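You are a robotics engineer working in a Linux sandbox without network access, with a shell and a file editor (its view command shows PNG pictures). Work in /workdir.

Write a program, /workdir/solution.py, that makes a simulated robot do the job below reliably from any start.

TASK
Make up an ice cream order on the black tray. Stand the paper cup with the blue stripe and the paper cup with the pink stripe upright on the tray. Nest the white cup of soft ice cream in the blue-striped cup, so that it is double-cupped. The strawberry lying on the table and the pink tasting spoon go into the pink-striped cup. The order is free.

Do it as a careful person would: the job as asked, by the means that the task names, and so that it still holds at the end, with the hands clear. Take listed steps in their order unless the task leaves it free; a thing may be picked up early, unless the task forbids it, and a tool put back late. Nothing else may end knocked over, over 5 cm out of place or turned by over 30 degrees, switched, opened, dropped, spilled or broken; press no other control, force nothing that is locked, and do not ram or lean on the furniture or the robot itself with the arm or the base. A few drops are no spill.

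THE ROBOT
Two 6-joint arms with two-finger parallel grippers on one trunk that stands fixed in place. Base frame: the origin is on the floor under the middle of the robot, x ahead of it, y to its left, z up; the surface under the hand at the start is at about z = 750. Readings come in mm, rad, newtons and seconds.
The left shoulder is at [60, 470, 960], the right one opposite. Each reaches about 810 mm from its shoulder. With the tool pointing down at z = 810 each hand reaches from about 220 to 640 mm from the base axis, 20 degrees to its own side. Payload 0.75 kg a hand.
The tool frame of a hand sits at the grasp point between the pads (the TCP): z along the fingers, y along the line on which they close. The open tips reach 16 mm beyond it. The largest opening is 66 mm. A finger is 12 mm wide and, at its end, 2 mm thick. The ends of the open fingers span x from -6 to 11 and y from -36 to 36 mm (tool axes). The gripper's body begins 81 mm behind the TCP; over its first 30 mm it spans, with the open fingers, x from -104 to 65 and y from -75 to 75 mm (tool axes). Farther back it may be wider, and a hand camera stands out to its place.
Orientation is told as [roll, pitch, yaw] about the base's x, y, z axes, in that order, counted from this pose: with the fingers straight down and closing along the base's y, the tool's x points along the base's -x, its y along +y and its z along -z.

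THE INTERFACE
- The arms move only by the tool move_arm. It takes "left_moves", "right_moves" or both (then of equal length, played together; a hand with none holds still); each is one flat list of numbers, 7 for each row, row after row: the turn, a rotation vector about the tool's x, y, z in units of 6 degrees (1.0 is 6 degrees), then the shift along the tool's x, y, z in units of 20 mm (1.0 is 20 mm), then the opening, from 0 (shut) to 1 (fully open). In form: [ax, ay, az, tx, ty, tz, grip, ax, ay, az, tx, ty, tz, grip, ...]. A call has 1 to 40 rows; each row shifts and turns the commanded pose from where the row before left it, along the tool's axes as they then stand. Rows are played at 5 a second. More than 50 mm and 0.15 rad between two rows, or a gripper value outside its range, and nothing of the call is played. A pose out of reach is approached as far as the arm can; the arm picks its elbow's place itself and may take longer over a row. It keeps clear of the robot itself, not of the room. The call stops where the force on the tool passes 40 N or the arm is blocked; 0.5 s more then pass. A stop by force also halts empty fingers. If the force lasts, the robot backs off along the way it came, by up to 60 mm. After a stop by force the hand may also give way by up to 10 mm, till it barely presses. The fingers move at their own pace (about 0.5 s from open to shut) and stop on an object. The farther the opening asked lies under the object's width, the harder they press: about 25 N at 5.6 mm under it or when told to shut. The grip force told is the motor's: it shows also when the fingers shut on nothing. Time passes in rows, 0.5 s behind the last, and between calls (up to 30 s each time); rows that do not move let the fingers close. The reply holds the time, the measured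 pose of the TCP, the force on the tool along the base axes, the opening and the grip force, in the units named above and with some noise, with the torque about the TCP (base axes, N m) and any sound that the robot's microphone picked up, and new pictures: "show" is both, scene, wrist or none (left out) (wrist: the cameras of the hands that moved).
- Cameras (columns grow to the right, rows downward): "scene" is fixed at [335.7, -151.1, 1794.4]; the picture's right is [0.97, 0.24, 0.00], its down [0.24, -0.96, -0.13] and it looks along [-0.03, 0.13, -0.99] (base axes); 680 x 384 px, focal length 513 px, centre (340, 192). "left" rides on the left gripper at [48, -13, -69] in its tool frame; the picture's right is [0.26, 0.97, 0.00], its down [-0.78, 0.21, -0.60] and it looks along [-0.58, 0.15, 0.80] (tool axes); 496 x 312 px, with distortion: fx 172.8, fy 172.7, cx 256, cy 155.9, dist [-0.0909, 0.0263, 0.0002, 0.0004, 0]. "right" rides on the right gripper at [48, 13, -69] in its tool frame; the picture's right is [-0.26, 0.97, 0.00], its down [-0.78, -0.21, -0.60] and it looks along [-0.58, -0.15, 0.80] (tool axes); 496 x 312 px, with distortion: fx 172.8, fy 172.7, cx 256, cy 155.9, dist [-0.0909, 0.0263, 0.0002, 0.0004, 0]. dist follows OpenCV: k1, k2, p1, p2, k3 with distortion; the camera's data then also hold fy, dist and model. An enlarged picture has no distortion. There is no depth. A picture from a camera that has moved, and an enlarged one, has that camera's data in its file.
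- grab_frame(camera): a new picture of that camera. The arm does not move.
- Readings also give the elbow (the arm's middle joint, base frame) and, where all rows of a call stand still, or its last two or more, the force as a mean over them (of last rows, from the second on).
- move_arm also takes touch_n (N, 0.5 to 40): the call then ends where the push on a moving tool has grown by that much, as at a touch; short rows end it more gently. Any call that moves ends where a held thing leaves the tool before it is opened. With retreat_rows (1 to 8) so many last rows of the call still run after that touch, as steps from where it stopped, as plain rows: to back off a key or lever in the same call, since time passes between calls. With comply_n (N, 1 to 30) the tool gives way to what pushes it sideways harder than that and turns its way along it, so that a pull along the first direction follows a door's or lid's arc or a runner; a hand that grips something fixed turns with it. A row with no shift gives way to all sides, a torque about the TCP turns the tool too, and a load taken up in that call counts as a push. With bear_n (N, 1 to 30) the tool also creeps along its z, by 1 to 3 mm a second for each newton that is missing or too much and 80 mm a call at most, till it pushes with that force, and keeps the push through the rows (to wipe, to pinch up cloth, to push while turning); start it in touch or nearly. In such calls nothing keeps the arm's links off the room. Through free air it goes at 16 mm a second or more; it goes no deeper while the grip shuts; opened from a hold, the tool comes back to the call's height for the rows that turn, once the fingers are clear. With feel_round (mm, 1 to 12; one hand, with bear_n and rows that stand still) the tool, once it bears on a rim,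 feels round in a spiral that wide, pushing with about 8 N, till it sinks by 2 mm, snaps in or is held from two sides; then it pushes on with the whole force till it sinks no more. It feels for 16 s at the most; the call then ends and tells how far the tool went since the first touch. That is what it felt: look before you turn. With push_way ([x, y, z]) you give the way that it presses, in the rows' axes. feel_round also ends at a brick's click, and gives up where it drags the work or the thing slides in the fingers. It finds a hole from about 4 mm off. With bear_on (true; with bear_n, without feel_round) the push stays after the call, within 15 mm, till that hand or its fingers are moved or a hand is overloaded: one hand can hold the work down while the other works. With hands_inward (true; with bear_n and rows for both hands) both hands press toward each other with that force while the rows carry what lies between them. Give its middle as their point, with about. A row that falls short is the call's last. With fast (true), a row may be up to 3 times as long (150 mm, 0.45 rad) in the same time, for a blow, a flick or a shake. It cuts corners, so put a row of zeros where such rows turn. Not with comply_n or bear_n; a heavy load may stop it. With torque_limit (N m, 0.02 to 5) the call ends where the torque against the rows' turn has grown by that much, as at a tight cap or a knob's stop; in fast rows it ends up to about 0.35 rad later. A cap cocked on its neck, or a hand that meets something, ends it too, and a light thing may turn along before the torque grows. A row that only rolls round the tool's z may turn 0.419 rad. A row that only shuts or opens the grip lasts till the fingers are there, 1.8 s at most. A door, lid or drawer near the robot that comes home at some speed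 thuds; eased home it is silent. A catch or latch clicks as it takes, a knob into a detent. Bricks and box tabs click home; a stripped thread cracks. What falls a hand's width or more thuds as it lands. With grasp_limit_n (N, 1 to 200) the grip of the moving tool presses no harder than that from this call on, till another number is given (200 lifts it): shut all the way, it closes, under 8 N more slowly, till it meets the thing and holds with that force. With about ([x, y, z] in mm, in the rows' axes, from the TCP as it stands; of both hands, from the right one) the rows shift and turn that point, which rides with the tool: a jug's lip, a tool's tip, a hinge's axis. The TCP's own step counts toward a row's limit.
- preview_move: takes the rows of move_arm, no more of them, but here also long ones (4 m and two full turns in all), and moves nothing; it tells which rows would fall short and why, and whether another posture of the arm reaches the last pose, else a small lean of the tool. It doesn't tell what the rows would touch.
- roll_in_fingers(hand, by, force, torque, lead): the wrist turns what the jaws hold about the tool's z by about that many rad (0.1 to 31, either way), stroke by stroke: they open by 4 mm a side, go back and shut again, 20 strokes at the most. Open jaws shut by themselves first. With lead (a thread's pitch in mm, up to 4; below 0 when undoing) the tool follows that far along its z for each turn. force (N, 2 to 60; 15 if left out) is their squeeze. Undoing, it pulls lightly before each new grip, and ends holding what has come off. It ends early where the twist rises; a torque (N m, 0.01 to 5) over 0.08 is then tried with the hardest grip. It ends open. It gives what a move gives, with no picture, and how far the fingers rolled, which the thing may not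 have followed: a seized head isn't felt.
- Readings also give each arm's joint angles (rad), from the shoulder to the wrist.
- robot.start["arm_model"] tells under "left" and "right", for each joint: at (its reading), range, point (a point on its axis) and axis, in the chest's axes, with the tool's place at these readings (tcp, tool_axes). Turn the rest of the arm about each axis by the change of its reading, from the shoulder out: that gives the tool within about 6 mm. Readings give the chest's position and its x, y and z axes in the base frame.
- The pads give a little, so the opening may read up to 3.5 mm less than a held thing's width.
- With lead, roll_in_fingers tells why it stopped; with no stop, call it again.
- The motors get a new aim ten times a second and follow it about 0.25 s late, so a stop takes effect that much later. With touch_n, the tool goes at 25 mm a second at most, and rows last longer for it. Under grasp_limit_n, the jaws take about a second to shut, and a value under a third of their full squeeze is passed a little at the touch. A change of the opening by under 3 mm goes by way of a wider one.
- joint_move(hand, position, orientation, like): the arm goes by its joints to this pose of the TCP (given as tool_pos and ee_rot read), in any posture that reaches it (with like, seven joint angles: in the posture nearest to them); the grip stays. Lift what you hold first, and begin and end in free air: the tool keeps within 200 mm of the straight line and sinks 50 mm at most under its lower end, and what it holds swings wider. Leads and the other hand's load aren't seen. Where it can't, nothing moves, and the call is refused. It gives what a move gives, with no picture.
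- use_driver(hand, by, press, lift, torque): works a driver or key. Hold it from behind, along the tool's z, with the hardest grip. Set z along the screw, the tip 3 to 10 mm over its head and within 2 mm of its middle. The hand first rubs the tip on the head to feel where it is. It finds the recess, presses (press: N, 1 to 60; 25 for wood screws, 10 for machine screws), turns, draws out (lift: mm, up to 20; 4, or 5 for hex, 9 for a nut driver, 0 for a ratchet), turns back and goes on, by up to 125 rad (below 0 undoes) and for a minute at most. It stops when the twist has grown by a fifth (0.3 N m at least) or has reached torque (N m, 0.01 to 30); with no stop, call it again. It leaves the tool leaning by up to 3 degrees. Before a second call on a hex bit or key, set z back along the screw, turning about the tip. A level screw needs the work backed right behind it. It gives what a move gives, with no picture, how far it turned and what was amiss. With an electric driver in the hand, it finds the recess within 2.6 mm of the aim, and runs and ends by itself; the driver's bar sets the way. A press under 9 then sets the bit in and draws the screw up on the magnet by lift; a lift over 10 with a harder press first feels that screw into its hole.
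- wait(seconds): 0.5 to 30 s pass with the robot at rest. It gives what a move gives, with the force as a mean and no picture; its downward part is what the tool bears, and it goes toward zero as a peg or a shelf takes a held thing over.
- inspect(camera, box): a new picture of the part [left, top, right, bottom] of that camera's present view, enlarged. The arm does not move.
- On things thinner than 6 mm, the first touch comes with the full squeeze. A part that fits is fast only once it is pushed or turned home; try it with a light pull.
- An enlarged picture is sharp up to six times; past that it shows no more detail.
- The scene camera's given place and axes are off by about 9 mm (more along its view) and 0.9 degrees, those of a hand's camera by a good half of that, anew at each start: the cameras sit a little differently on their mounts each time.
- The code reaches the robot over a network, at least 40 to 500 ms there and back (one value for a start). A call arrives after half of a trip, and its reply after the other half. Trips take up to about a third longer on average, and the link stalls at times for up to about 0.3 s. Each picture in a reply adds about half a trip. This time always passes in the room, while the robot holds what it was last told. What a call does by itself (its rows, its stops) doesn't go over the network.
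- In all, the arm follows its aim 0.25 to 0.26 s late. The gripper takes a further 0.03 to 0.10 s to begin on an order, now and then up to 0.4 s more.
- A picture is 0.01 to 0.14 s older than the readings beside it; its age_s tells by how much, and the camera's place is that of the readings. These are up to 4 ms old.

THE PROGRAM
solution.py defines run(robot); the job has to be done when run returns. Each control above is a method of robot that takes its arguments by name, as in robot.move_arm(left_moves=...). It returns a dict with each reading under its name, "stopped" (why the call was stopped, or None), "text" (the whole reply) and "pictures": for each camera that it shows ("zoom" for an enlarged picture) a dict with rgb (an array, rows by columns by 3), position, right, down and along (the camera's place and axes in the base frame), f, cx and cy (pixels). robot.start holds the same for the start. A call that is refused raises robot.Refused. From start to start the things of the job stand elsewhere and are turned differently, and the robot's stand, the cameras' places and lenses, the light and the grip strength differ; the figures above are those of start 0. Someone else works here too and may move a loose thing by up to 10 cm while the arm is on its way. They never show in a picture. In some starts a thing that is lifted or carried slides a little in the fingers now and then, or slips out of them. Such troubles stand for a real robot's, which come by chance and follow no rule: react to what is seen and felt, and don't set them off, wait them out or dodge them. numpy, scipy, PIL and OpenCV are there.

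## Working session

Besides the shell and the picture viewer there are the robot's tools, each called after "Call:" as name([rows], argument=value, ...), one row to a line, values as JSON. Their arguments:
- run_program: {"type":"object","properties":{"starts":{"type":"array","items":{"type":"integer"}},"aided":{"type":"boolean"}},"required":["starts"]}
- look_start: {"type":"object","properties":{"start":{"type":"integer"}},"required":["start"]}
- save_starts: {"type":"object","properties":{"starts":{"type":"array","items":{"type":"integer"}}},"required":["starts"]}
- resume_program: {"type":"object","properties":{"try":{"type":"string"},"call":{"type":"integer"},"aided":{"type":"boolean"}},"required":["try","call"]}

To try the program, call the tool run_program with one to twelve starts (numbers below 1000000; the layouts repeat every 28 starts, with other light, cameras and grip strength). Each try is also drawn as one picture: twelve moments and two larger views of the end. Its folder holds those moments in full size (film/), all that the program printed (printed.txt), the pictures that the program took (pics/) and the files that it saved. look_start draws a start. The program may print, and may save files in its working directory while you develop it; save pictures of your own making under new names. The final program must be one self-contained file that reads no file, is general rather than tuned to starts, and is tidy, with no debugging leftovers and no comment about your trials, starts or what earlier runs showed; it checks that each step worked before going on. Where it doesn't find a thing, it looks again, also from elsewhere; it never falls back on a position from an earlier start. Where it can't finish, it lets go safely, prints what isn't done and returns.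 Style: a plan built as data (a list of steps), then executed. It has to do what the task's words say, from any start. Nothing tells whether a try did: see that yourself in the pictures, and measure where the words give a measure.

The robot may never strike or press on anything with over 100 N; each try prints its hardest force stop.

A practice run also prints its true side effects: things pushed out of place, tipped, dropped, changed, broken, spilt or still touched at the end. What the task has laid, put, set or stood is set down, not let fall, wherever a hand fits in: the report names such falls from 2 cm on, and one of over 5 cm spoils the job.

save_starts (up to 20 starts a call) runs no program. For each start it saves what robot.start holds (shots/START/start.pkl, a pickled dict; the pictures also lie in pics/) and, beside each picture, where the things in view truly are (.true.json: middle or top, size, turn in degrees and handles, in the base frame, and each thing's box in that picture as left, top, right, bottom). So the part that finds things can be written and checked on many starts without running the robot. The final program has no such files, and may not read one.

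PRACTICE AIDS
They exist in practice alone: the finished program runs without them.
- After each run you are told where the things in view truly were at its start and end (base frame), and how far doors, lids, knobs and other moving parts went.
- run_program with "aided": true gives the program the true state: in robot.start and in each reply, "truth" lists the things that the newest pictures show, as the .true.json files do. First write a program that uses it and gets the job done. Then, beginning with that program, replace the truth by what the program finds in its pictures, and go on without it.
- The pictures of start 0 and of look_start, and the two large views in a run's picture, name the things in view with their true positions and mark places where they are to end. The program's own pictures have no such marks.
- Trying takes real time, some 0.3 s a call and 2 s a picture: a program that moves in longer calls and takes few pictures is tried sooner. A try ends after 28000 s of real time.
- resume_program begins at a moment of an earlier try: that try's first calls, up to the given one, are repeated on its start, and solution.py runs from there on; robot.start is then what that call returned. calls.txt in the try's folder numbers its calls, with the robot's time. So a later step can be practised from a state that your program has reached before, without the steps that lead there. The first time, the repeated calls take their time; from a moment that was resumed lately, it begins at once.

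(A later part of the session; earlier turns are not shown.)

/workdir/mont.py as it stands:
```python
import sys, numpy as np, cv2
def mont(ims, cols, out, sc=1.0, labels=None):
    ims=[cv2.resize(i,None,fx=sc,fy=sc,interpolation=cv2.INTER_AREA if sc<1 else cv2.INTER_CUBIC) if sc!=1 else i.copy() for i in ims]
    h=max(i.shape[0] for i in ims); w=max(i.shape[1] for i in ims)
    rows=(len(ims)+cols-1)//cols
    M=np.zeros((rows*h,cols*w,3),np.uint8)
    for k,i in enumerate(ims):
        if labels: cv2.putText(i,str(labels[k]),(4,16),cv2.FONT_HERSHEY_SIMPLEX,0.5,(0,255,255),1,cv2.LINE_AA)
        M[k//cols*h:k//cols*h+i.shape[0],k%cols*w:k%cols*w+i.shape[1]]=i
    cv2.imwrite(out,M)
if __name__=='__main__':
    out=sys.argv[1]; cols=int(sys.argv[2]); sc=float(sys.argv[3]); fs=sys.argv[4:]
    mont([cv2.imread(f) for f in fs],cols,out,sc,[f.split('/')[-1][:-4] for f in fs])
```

Call:
run_program(starts=[0,1], aided=true)

```text
start 0: the program ran to its end; ended at 75 s after 42 calls; force stops 0; side effects: none; picture: runs/004_start0/film.png
truly, at the start (base frame, mm): blue striped paper cup middle [314.0, -99.0, 786.0], turned -132.0 degrees; serving tray middle [547.0, -141.0, 758.0], turned 96.0 degrees; small white ice cream cup middle [282.0, -239.0, 804.0], turned 174.0 degrees; pink striped paper cup middle [261.0, 171.0, 786.0], turned -129.0 degrees; strawberry middle [480.0, 166.0, 765.0], turned -82.0 degrees; tasting spoon middle [321.0, 49.0, 752.0], turned 100.0 degrees; tasting spoon middle [571.0, 403.0, 752.0], turned -89.0 degrees; marker pen middle [450.0, -320.0, 759.0], turned -85.0 degrees; tasting spoon middle [607.0, 395.0, 752.0], turned -85.0 degrees
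truly, at the end (base frame, mm): blue striped paper cup middle [314.0, -99.0, 786.0], turned -132.0 degrees; serving tray middle [547.0, -141.0, 758.0], turned 96.0 degrees; small white ice cream cup middle [282.0, -239.0, 804.0], turned 174.0 degrees; pink striped paper cup middle [261.0, 171.0, 786.0], turned -129.0 degrees; strawberry middle [480.0, 166.0, 765.0], turned -82.0 degrees; tasting spoon middle [321.0, 49.0, 752.0], turned 100.0 degrees; marker pen middle [450.0, -320.0, 759.0], turned -85.0 degrees; data lead plug middle [528.0, -365.0, 753.0], turned -165.0 degrees; tasting spoon middle [607.0, 395.0, 752.0], turned -85.0 degrees; tasting spoon middle [571.0, 403.0, 752.0], turned -89.0 degrees; data lead plug middle [556.0, -552.0, 753.0], turned -140.0 degrees; kitchen scale middle [500.0, -690.0, 759.0], turned -90.0 degrees
truly, parts that move: kitchen scale tare button slides from 0 (shut) to 2 (open) mm: -0 at the start, -0 to -0 on the way, -0 at the end
1 q [0.892, 0.649, 0.0, 1.415, -1.253, 0.077, -0.297] None
left t 49.2 cmd [ 400.  300. 1050.] err [  89.6 -243.3  -33. ] rot err [ 20.2  -20.72 -52.54] F [-12.7, 15.1, -4.0] open 65.7 0.0 q [0.915, 0.916, 0.0, 0.321, -0.459, 1.71, -0.482] None
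left t 51.7 cmd [ 300.  520. 1050.] err [ 288.3 -262.    22.4] rot err [ 19.93 -18.   -52.76] F [-0.6, -0.2, -8.1] open 65.7 0.0 q [0.499, 0.606, 0.0, 0.696, -0.34, 1.538, -0.48] None
right t 55.4 cmd [ 314.  -99. 1000.] err [ 0.9 -2.8  3.4] rot err [ 0.39 -0.2  -0.41] F [-8.0, -13.4, -6.3] open 65.9 0.0 q [0.965, 0.307, 0.0, 1.346, 0.002, 1.482, 0.272] None
right t 56.9 cmd [314. -99. 900.] err [1.1 1.  8.5] rot err [ 0.66 -0.34 -0.24] F [1.2, 1.1, 5.8] open 65.9 0.1 q [0.969, 0.387, 0.0, 1.55, 0.002, 1.194, 0.272] None
right t 58.1 cmd [314. -99. 850.] err [1.9 2.4 6.1] rot err [ 0.62 -0.3  -0.24] F [1.0, 2.5, 5.1] open 65.9 0.0 q [0.969, 0.466, 0.0, 1.609, 0.002, 1.054, 0.272] None
right t 59.7 cmd [314. -99. 950.] err [  0.2  -0.3 -12.1] rot err [-1.18  0.96 -0.18] F [-0.1, 0.4, -8.3] open 65.9 0.1 q [0.969, 0.377, 0.0, 1.463, 0.002, 1.33, 0.272] None
right t 62.3 cmd [ 547. -141.  880.] err [-4.4  1.3  2.3] rot err [-0.09  0.49  0.13] F [-13.5, -7.3, 1.7] open 65.9 0.0 q [0.578, 0.576, 0.0, 1.417, 0.108, 0.639, -0.194] None
right t 63.7 cmd [ 547. -141.  810.] err [0.4 4.1 7.8] rot err [ 0.61 -0.19  0.19] F [2.3, 1.7, 4.9] open 65.9 0.2 q [0.576, 0.695, 0.0, 1.449, 0.152, 0.476, -0.241] None
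right t 65.5 cmd [ 547. -141.  950.] err [ -4.1   1.1 -21.1] rot err [-0.66  1.88  0.21] F [0.1, 0.2, -8.0] open 65.9 0.1 q [0.576, 0.532, 0.0, 1.318, 0.096, 0.808, -0.173] None
right t 68.5 cmd [ 282. -309. 1000.] err [ 1.8  2.3 -0.8] rot err [ 0.61  0.12 -0.1 ] F [10.7, 3.2, -0.5] open 65.9 0.1 q [0.091, -0.356, 0.0, 2.349, 0.86, 1.218, -1.822] None
right t 70.0 cmd [ 282. -309.  880.] err [2.3 2.5 6.4] rot err [ 0.9  -0.92  0.28] F [1.9, -1.0, 5.7] open 65.9 0.0 q [0.091, -0.063, 0.0, 2.548, 1.096, 0.932, -2.307] None
right t 71.4 cmd [ 282. -309.  810.] err [3.3 4.1 6.8] rot err [ 1.07 -0.91  0.16] F [3.2, -1.7, 4.6] open 65.9 0.0 q [0.094, 0.227, 0.0, 2.578, 1.356, 0.822, -2.702] None
right t 73.2 cmd [ 282. -309.  810.] err [2.8 3.9 5.6] rot err [ 1.13 -0.71  0.08] F [2.6, -0.2, 4.6] open 32.9 0.0 q [0.094, 0.234, 0.0, 2.58, 1.361, 0.82, -2.705] None
right t 75.0 cmd [ 282. -309.  810.] err [2.5 3.9 5.4] rot err [ 1.01 -0.68  0.  ] F [-1.8, 0.5, 6.0] open 0.3 19.5 q [0.094, 0.234, 0.0, 2.58, 1.361, 0.82, -2.705] None

start 1: the program ran to its end; ended at 67 s after 42 calls; force stops 0; side effects: none; picture: runs/004_start1/film.png
truly, at the start (base frame, mm): blue striped paper cup middle [300.0, -61.0, 786.0], turned 7.0 degrees; serving tray middle [594.0, -58.0, 758.0], turned 93.0 degrees; small white ice cream cup middle [351.0, -241.0, 804.0], turned -35.0 degrees; pink striped paper cup middle [416.0, 267.0, 786.0], turned -104.0 degrees; strawberry middle [684.0, 205.0, 765.0], turned 6.0 degrees; tasting spoon middle [411.0, 159.0, 752.0], turned -40.0 degrees; marker pen middle [500.0, -270.0, 759.0], turned -85.0 degrees; data lead plug middle [578.0, -315.0, 753.0], turned -165.0 degrees
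truly, at the end (base frame, mm): blue striped paper cup middle [300.0, -61.0, 786.0], turned 7.0 degrees; serving tray middle [594.0, -58.0, 758.0], turned 93.0 degrees; small white ice cream cup middle [351.0, -241.0, 804.0], turned -35.0 degrees; pink striped paper cup middle [416.0, 267.0, 786.0], turned -104.0 degrees; strawberry middle [684.0, 205.0, 765.0], turned 6.0 degrees; tasting spoon middle [411.0, 159.0, 752.0], turned -40.0 degrees; marker pen middle [500.0, -270.0, 759.0], turned -85.0 degrees; data lead plug middle [578.0, -315.0, 753.0], turned -165.0 degrees; sundae bowl middle [290.0, -620.0, 773.0], turned -90.0 degrees; data lead plug middle [606.0, -502.0, 753.0], turned -140.0 degrees; kitchen scale middle [550.0, -640.0, 759.0], turned -90.0 degrees
truly, parts that move: kitchen scale tare button slides from 0 (shut) to 2 (open) mm: -0 at the start, -0 to -0 on the way, -0 at the end; dial turns from 0 (shut) to 355 (open) degrees: 0 at the start, 0 to 0 on the way, 0 at the end
6.0 0.0 q [0.761, 0.621, 0.0, 1.454, 0.693, 0.079, -2.299] None
left t 42.2 cmd [ 400.  300. 1050.] err [ 127.6 -287.  -132.4] rot err [  13.86  -66.32 -105.38] F [3.2, -3.9, -6.9] open 66.0 0.0 q [0.761, 0.62, 0.0, 1.454, 0.574, 0.08, -2.176] None
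left t 44.5 cmd [ 300.  520. 1050.] err [ 369.1 -466.    12.5] rot err [  17.38  -69.34 -108.59] F [-12.4, 5.6, -0.4] open 66.0 0.0 q [0.534, 0.995, 0.0, 0.272, 0.318, 0.874, -1.66] None
right t 48.3 cmd [ 300.  -61. 1000.] err [-1.6 -1.8  4.8] rot err [ 0.07 -0.09 -0.64] F [-8.8, -17.2, -6.8] open 65.8 0.1 q [1.042, 0.4, 0.0, 1.201, 0.0, 1.539, 0.354] None
right t 49.7 cmd [300. -61. 900.] err [-1.2  2.1  7.2] rot err [ 0.69 -0.47 -0.18] F [2.2, 4.2, 6.0] open 65.8 0.1 q [1.045, 0.466, 0.0, 1.426, 0.0, 1.236, 0.349] None
right t 50.8 cmd [300. -61. 850.] err [-0.6  3.8  6.5] rot err [ 0.73 -0.43 -0.06] F [2.5, 3.0, 5.6] open 65.8 0.1 q [1.045, 0.536, 0.0, 1.487, 0.0, 1.105, 0.349] None
right t 52.2 cmd [300. -61. 950.] err [  0.   -2.6 -17.1] rot err [-1.51  0.83 -0.11] F [-0.8, -0.9, -8.2] open 65.8 0.0 q [1.038, 0.459, 0.0, 1.346, 0.0, 1.367, 0.34] None
right t 55.0 cmd [594. -58. 880.] err [-2.2 -1.2  0.7] rot err [-0.2   0.4  -0.35] F [-23.2, -18.1, -1.1] open 65.8 0.3 q [0.651, 0.929, 0.0, 0.768, 0.028, 0.93, -0.052] None
right t 56.3 cmd [594. -58. 810.] err [2.2 2.7 8.1] rot err [ 0.39 -0.16 -0.41] F [5.2, 4.8, 5.1] open 65.8 0.0 q [0.651, 1.019, 0.0, 0.808, 0.03, 0.785, -0.054] None
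right t 58.0 cmd [594. -58. 950.] err [ -1.2  -0.5 -16.8] rot err [-0.9   1.46  0.02] F [-9.6, -7.5, -5.8] open 65.8 0.1 q [0.649, 0.958, 0.0, 0.525, 0.03, 1.164, -0.054] None
right t 61.0 cmd [ 351. -311. 1000.] err [ 1.7  1.1 -2.8] rot err [ 0.38  0.6  -0.41] F [13.8, 2.3, 0.2] open 65.8 0.1 q [0.061, -0.124, 0.0, 2.133, 0.855, 1.229, -1.843] None
right t 62.4 cmd [ 351. -311.  880.] err [2.  1.1 8.4] rot err [ 0.73 -0.76 -0.19] F [3.2, -0.8, 6.1] open 65.8 0.1 q [0.059, 0.108, 0.0, 2.306, 1.033, 0.979, -2.234] None
right t 63.7 cmd [ 351. -311.  810.] err [3.6 1.4 6.1] rot err [ 0.78 -0.68  0.06] F [3.5, 0.8, 5.6] open 65.8 0.0 q [0.059, 0.342, 0.0, 2.325, 1.204, 0.873, -2.522] None
right t 65.3 cmd [ 351. -311.  810.] err [2.8 1.5 4.9] rot err [ 0.78 -0.48 -0.02] F [-0.2, -0.9, 4.6] open 32.9 0.1 q [0.059, 0.347, 0.0, 2.327, 1.206, 0.871, -2.524] None
right t 67.0 cmd [ 351. -311.  810.] err [2.8 1.5 4.6] rot err [ 0.78 -0.56  0.13] F [3.2, -1.8, 4.3] open 0.1 20.5 q [0.059, 0.347, 0.0, 2.327, 1.208, 0.869, -2.527] None
```

```bash
cd /workdir; ls runs/004_start0 runs/004_start0/pics | head -20; grep -v '^zoom' runs/004_start0/printed.txt | cut -c1-230 | head -18; grep -v '^zoom' runs/004_start1/printed.txt | cut -c1-230 | sed -n 12,18p;  python3 mont.py w/a.png 4 1 $(ls runs/004_start0/pics/*{left,right}.png | sort | tail -n +3); python3 mont.py w/b.png 3 1 runs/004_start0/pics/*zoom.png runs/004_start1/pics/*zoom.png
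```

```text
runs/004_start0:
calls.txt
film
film.png
log.pkl
pics
printed.txt
solution.py

runs/004_start0/pics:
000_left.json
000_left.png
000_right.json
000_right.png
000_scene.json
000_scene.png
004_scene.json
004_scene.png
005_zoom.json
005_zoom.png
left t 3.5 cmd [ 300.  520. 1050.] err [-1.7 -2.2 -7.2] rot err [-0.92  0.97  0.01] F [0.2, -0.3, -8.0] open 66.2 0.1 q [-0.208, -0.368, 0.0, 2.002, 0.012, 1.529, -0.209] None
right t 7.2 cmd [ 300. -520. 1050.] err [-3.7  1.7 -1.2] rot err [ 0.97  0.06 -0.  ] F [-7.2, 2.2, -2.9] open 65.9 0.1 q [-0.215, -0.386, 0.0, 1.997, 0.017, 1.536, -0.216] None
left t 13.0 cmd [ 261.  171. 1000.] err [-2.1  2.8  2.4] rot err [-0.4  -0.23  0.32] F [-6.9, 12.1, -3.2] open 66.2 0.1 q [0.979, 0.003, 0.0, 1.759, 0.0, 1.37, 0.461] None
left t 14.5 cmd [261. 171. 900.] err [ 1.2 -1.8  9.1] rot err [-0.55 -0.61  0.2 ] F [1.4, -0.7, 7.6] open 66.2 0.0 q [0.981, 0.122, 0.0, 1.941, -0.003, 1.065, 0.461] None
left t 15.7 cmd [261. 171. 850.] err [ 2.3 -3.4  7.7] rot err [-0.55 -0.61  0.09] F [1.9, -0.7, 5.8] open 66.2 0.0 q [0.981, 0.22, 0.0, 2.004, -0.003, 0.904, 0.461] None
left t 17.3 cmd [261. 171. 950.] err [ -1.6   1.9 -10.3] rot err [1.42 0.63 0.08] F [0.2, -1.2, -8.9] open 66.2 0.0 q [0.981, 0.087, 0.0, 1.873, -0.003, 1.208, 0.461] None
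left t 19.6 cmd [480. 166. 880.] err [-4.4 -0.6  3.2] rot err [0.07 0.53 0.21] F [-11.8, 8.5, 2.5] open 66.2 0.0 q [0.658, 0.372, 0.0, 1.766, -0.136, 0.497, 0.241] None
left t 21.0 cmd [480. 166. 810.] err [ 1.6 -2.7  7.9] rot err [-0.47 -0.42 -0.02] F [2.2, -2.6, 6.3] open 66.2 0.0 q [0.653, 0.511, 0.0, 1.799, -0.209, 0.305, 0.312] None
left t 22.8 cmd [480. 166. 810.] err [ 1.  -2.2  6.3] rot err [-0.63 -0.2  -0.05] F [0.4, -2.0, 4.5] open 32.9 0.1 q [0.651, 0.513, 0.0, 1.801, -0.192, 0.302, 0.297] None
left t 24.6 cmd [480. 166. 810.] err [ 1.2 -2.1  6.1] rot err [-0.6  -0.34 -0.23] F [1.6, -0.9, 5.7] open 0.1 19.7 q [0.651, 0.515, 0.0, 1.803, -0.197, 0.3, 0.297] None
left t 26.3 cmd [480. 166. 950.] err [ -3.9   0.  -19.2] rot err [ 1.23  1.71 -0.08] F [0.6, -1.4, -8.8] open 65.7 0.1 q [0.654, 0.309, 0.0, 1.676, -0.099, 0.679, 0.19] None
left t 29.1 cmd [321.  49. 950.] err [0.3 0.8 4.2] rot err [-0.23 -0.34  0.5 ] F [-10.7, 17.0, -5.1] open 65.7 0.0 q [1.016, 0.501, 0.0, 1.204, -0.003, 1.429, -0.546] None
left t 30.3 cmd [321.  49. 880.] err [ 1.5 -2.4  8.3] rot err [-0.51 -0.52  0.39] F [1.8, -1.7, 5.6] open 65.7 0.0 q [1.018, 0.565, 0.0, 1.323, -0.003, 1.243, -0.546] None
left t 35.5 cmd [321.  49. 950.] err [-1.4 -1.2  2.7] rot err [-0.29 -0.27 -0.49] F [-10.3, 21.9, -5.2] open 65.7 0.0 q [1.134, 0.658, 0.0, 0.981, -0.29, 1.693, 2.164] None
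left t 39.8 cmd [ 507. -101.  920.] err [-0.1 -0.1  2. ] rot err [ 0.24 -0.32  0.06] F [-18.5, 23.9, -0.8] open 65.7 0.1 q [0.918, 0.925, 0.0, 0.787, -0.073, 0.56, 0.086] None
left t 41.8 cmd [ 450.  100. 1000.] err [  41.2 -140.4  -77.8] rot err [21.07 21.07 -6.43] F [8.5, -15.0, -11.8] open 65.7 0.0 q [0.89, 0.654, 0.0, 1.401, -1.107, 0.079, 1.127] None
left t 45.9 cmd [ 450.  100. 1000.] err [  39.5 -139.1  -77.9] rot err [21.01 20.9  -6.43] F [5.7, -7.6, -9.0] open 65.7 0.1 q [0.892, 0.649, 0.0, 1.415, -1.253, 0.077, -0.297] None
left t 49.2 cmd [ 400.  300. 1050.] err [  89.6 -243.3  -33. ] rot err [ 20.2  -20.72 -52.54] F [-12.7, 15.1, -4.0] open 65.7 0.0 q [0.915, 0.916, 0.0, 0.321, -0.459, 1.71, -0.482] None
left t 26.1 cmd [411. 159. 950.] err [  4.6  -0.5 -10.8] rot err [0.57 0.92 0.51] F [15.4, -13.3, 0.1] open 66.0 0.1 q [0.719, 0.449, 0.0, 1.344, 0.002, 1.37, -0.845] None
left t 27.2 cmd [411. 159. 880.] err [ 2.3 -1.2  7.1] rot err [-0.29 -0.29  0.1 ] F [2.2, -1.9, 5.5] open 66.0 0.0 q [0.723, 0.48, 0.0, 1.471, 0.0, 1.182, -0.846] None
left t 32.3 cmd [411. 159. 950.] err [-1.5 -0.2  2. ] rot err [-0.25  0.15 -0.3 ] F [-12.0, 15.9, -3.6] open 66.0 0.0 q [0.864, 0.48, 0.0, 1.286, -0.325, 1.494, 1.948] None
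left t 36.5 cmd [554. -18. 920.] err [-2.9 -2.   0.6] rot err [ 0.19 -0.08 -0.09] F [-18.9, 16.1, -0.2] open 66.0 0.2 q [0.759, 0.778, 0.0, 1.07, 0.202, 0.435, -0.26] None
left t 37.6 cmd [ 450.  100. 1000.] err [ 76.7 -90.5 -83.5] rot err [22.7  22.85 -7.58] F [13.6, -8.4, -9.4] open 66.0 0.1 q [0.761, 0.627, 0.0, 1.449, 0.796, 0.084, -0.841] None
left t 41.2 cmd [ 450.  100. 1000.] err [ 76.9 -88.5 -82. ] rot err [22.46 23.25 -6.97] F [0.6, -2.6, -6.5] open 66.0 0.0 q [0.761, 0.621, 0.0, 1.454, 0.693, 0.079, -2.299] None
left t 42.2 cmd [ 400.  300. 1050.] err [ 127.6 -287.  -132.4] rot err [  13.86  -66.32 -105.38] F [3.2, -3.9, -6.9] open 66.0 0.0 q [0.761, 0.62, 0.0, 1.454, 0.574, 0.08, -2.176] None
```

View /workdir/w/a.png

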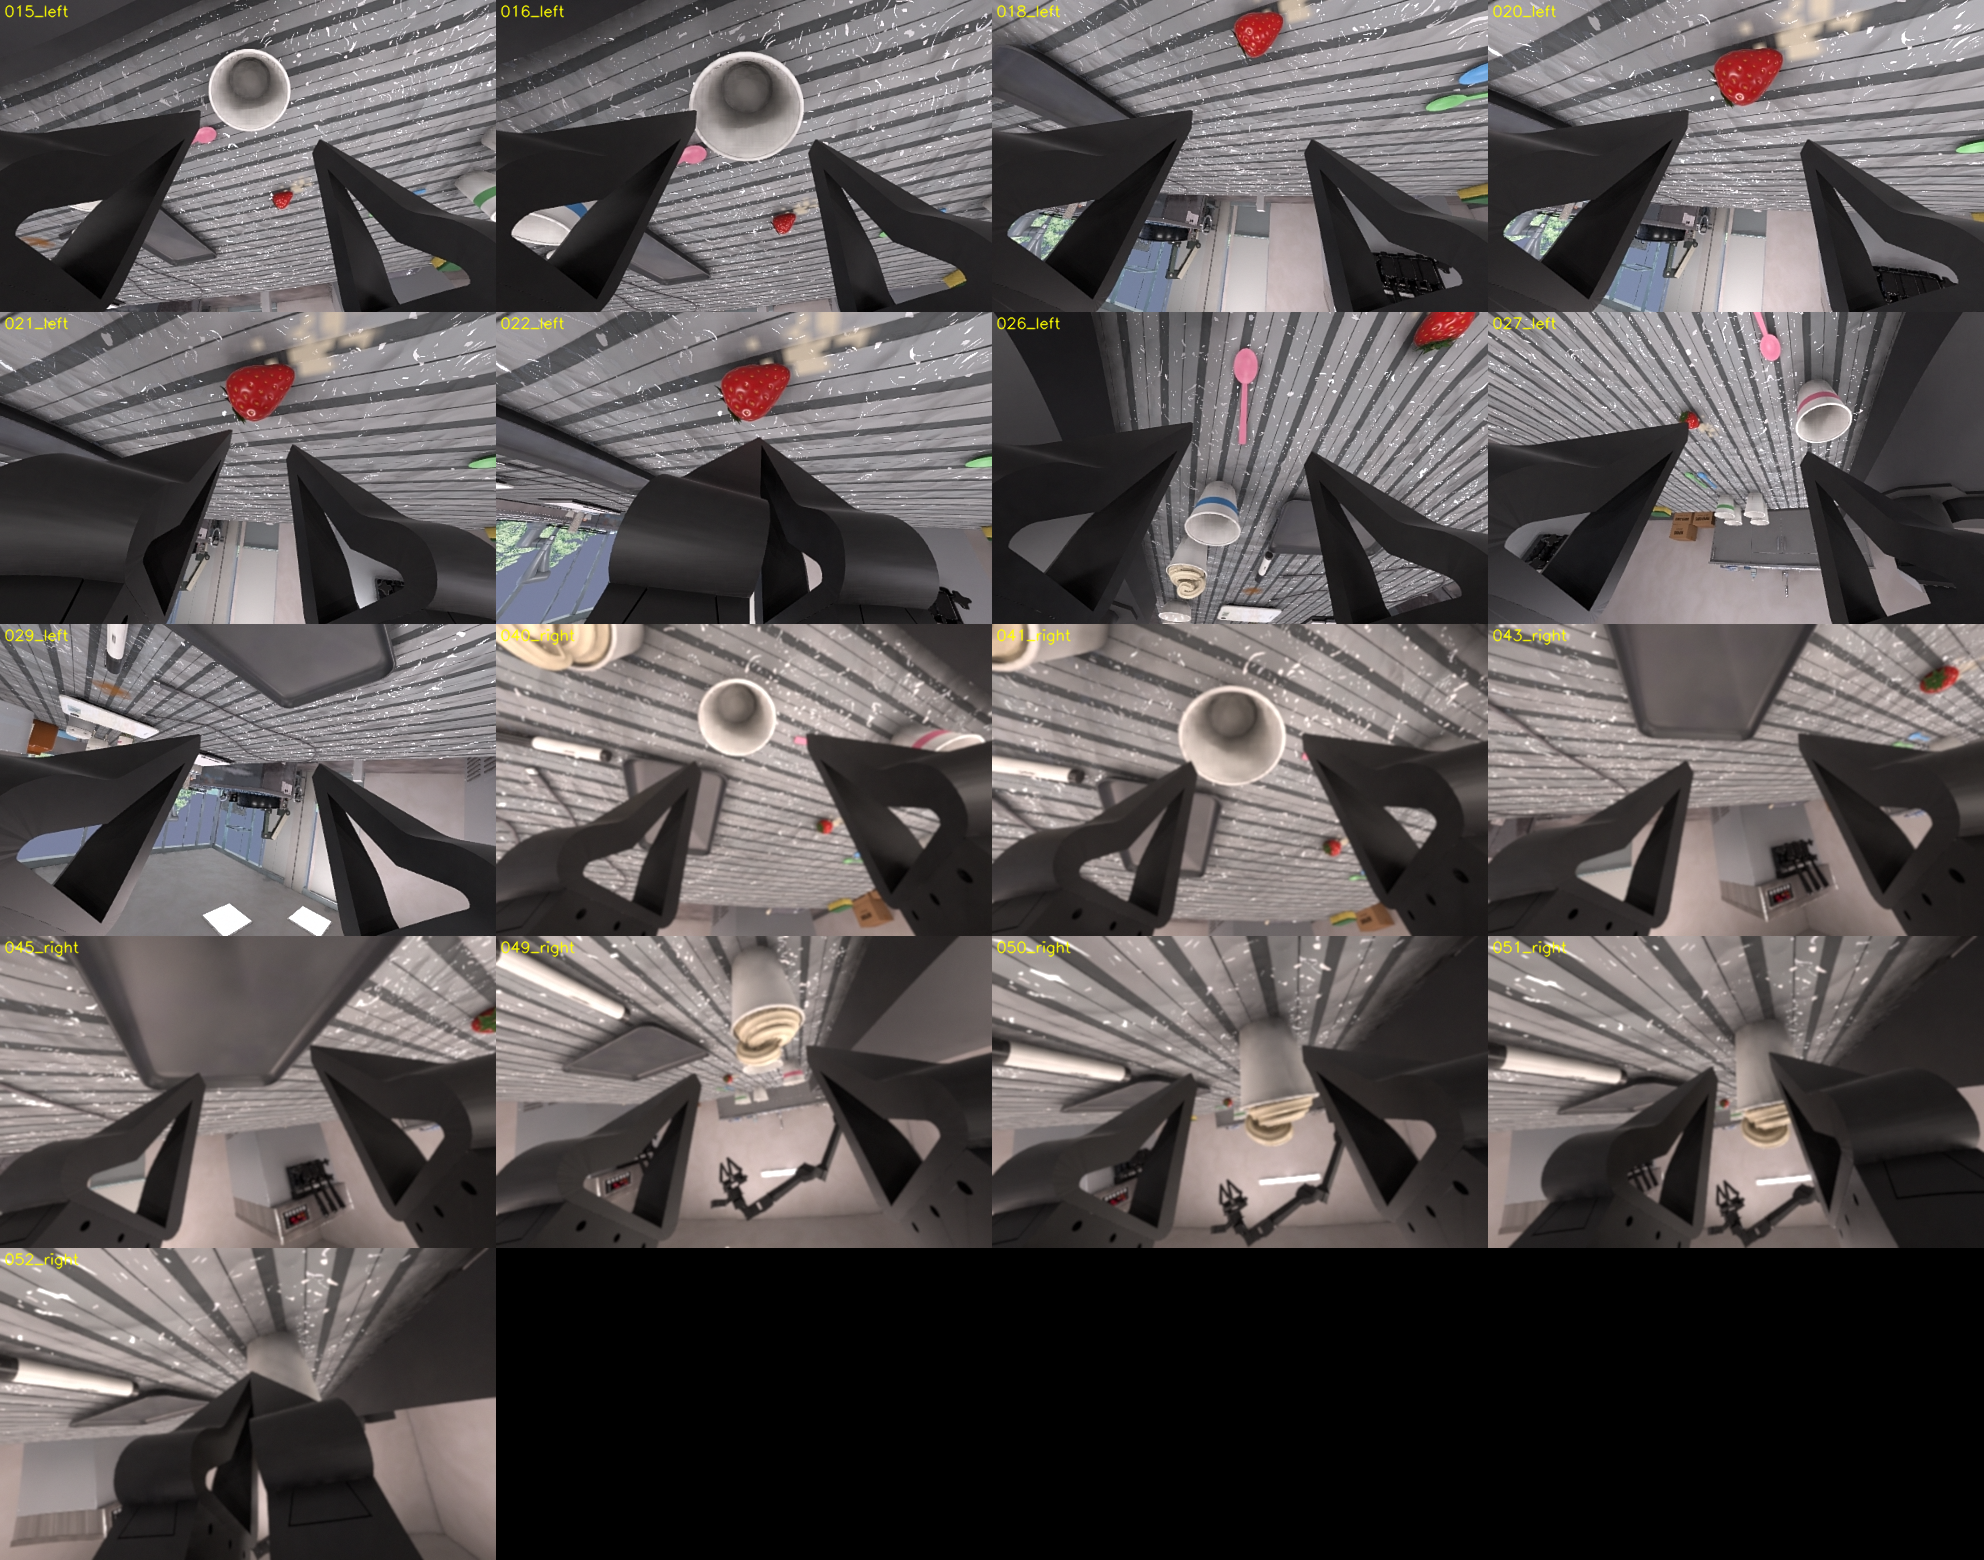

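```bash
cd /workdir; python3 -c "
import pickle
L=pickle.load(open('runs/004_start0/log.pkl','rb'))
for i,(n,k,r) in enumerate(L):
    extra=[l for l in r['text'].split('\n') if not l.startswith(('left_','right_','chest','clock'))]
    print(i,n,r.get('clock'),extra,[x for x in r if x not in L[0][2]])
print(L[14][2]['truth'])
" | cut -c1-420
```

```text
0 start 0.0 [] []
1 move_arm 3.5 ["left joints allow a turn about the tool's z of: [2.793, -3.142]"] ["left joints allow a turn about the tool's z of"]
2 move_arm 7.2 ["right joints allow a turn about the tool's z of: [3.142, -2.793]"] ["right joints allow a turn about the tool's z of"]
3 grab_frame None ['taken'] ['taken']
4 inspect None ['2.18 times; it has an f, cx and cy of its own'] ['2.18 times; it has an f, cx and cy of its own']
5 inspect None ['2.26 times; it has an f, cx and cy of its own'] ['2.26 times; it has an f, cx and cy of its own']
6 inspect None ['2.21 times; it has an f, cx and cy of its own'] ['2.21 times; it has an f, cx and cy of its own']
7 inspect None ['2.10 times; it has an f, cx and cy of its own'] ['2.10 times; it has an f, cx and cy of its own']
8 inspect None ['2.29 times; it has an f, cx and cy of its own'] ['2.29 times; it has an f, cx and cy of its own']
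9 inspect None ['2.29 times; it has an f, cx and cy of its own'] ['2.29 times; it has an f, cx and cy of its own']
10 inspect None ['3.80 times; it has an f, cx and cy of its own'] ['3.80 times; it has an f, cx and cy of its own']
11 inspect None ['4.08 times; it has an f, cx and cy of its own'] ['4.08 times; it has an f, cx and cy of its own']
12 move_arm 13.0 ["left joints allow a turn about the tool's z of: [3.491, -2.443]"] ["left joints allow a turn about the tool's z of"]
13 move_arm 14.5 ["left joints allow a turn about the tool's z of: [3.491, -2.443]"] ["left joints allow a turn about the tool's z of"]
14 move_arm 15.7 ["left joints allow a turn about the tool's z of: [3.491, -2.618]"] ["left joints allow a turn about the tool's z of"]
15 move_arm 17.3 ["left joints allow a turn about the tool's z of: [3.491, -2.443]"] ["left joints allow a turn about the tool's z of"]
16 move_arm 19.6 ["left joints allow a turn about the tool's z of: [3.316, -2.793]"] ["left joints allow a turn about the tool's z of"]
17 move_arm 21.0 ["left joints allow a turn about the tool's z of: [3.316, -2.793]"] ["left joints allow a turn about the tool's z of"]
18 move_arm 22.8 ["left joints allow a turn about the tool's z of: [3.316, -2.793]"] ['left_mean force', 'right_mean force', "left joints allow a turn about the tool's z of"]
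19 move_arm 24.6 ["left joints allow a turn about the tool's z of: [3.316, -2.793]"] ['left_mean force', 'right_mean force', "left joints allow a turn about the tool's z of"]
20 move_arm 26.3 ["left joints allow a turn about the tool's z of: [3.142, -2.793]"] ["left joints allow a turn about the tool's z of"]
21 move_arm 29.1 ["left joints allow a turn about the tool's z of: [2.443, -3.491]"] ["left joints allow a turn about the tool's z of"]
22 move_arm 30.3 ["left joints allow a turn about the tool's z of: [2.443, -3.491]"] ["left joints allow a turn about the tool's z of"]
23 move_arm 35.5 ["left joints allow a turn about the tool's z of: [5.236, -0.873]"] ["left joints allow a turn about the tool's z of"]
24 move_arm 39.8 ["left joints allow a turn about the tool's z of: [3.142, -2.967]"] ["left joints allow a turn about the tool's z of"]
25 move_arm 41.8 ["left hand out of reach, approached as far as the arm can: row 3 (row 3: the arm can't take that pose from this posture; short by 15.0 mm and 0.052 rad)", "left joints allow a turn about the tool's z of: [4.363, -1.92]"] ['left hand out of reach, approached as far as the arm can', "left joints allow a turn about the tool's z of"]
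26 inspect None ['3.20 times; it has an f, cx and cy of its own'] ['3.20 times; it has an f, cx and cy of its own']
27 move_arm 45.9 ["left joints allow a turn about the tool's z of: [2.793, -3.491]"] ["left joints allow a turn about the tool's z of"]
28 inspect None ['3.20 times; it has an f, cx and cy of its own'] ['3.20 times; it has an f, cx and cy of its own']
29 move_arm 49.2 ['left hand out of reach, approached as far as the arm can: row 12 (row 12: the arm is stretched; short by 10.0 mm and 0.105 rad)', "left joints allow a turn about the tool's z of: [2.443, -3.491]"] ['left hand out of reach, approached as far as the arm can', "left joints allow a turn about the tool's z of"]
30 move_arm 51.7 ["left joints allow a turn about the tool's z of: [2.443, -3.491]"] ["left joints allow a turn about the tool's z of"]
31 move_arm 55.4 ["right joints allow a turn about the tool's z of: [2.793, -3.316]"] ["right joints allow a turn about the tool's z of"]
32 move_arm 56.9 ["right joints allow a turn about the tool's z of: [2.793, -3.316]"] ["right joints allow a turn about the tool's z of"]
33 move_arm 58.1 ["right joints allow a turn about the tool's z of: [2.793, -3.316]"] ["right joints allow a turn about the tool's z of"]
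34 move_arm 59.7 ["right joints allow a turn about the tool's z of: [2.793, -3.316]"] ["right joints allow a turn about the tool's z of"]
35 move_arm 62.3 ["right joints allow a turn about the tool's z of: [3.142, -2.793]"] ["right joints allow a turn about the tool's z of"]
36 move_arm 63.7 ["right joints allow a turn about the tool's z of: [3.316, -2.793]"] ["right joints allow a turn about the tool's z of"]
37 move_arm 65.5 ["right joints allow a turn about the tool's z of: [3.142, -2.793]"] ["right joints allow a turn about the tool's z of"]
38 move_arm 68.5 ["right joints allow a turn about the tool's z of: [4.887, -1.222]"] ["right joints allow a turn about the tool's z of"]
39 move_arm 70.0 ["right joints allow a turn about the tool's z of: [5.236, -0.698]"] ["right joints allow a turn about the tool's z of"]
40 move_arm 71.4 ["right joints allow a turn about the tool's z of: [5.76, -0.349]"] ["right joints allow a turn about the tool's z of"]
41 move_arm 73.2 ["right joints allow a turn about the tool's z of: [5.76, -0.349]"] ['left_mean force', 'right_mean force', "right joints allow a turn about the tool's z of"]
42 move_arm 75.0 ["right joints allow a turn about the tool's z of: [5.76, -0.349]"] ['left_mean force', 'right_mean force', "right joints allow a turn about the tool's z of"]
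[{'name': 'blue striped paper cup', 'centre': [314.0, -99.0, 786.0], 'size': [69.0, 67.0, 71.0], 'yaw': -132.0, 'tilt': 0, 'foot_top_z': [750.0, 821.0]}, {'name': 'serving tray', 'centre': [547.0, -141.0, 758.0], 'size': [160.0, 250.0, 16.0], 'yaw': 96.0, 'tilt': 0, 'foot_top_z': [750.0, 766.0]}, {'name': 'small white ice cream cup', 'centre': [282.0, -239.0, 804.0], 'size': [69.0, 69.0, 108.0], 'yaw': 174.0, 'tilt':
```

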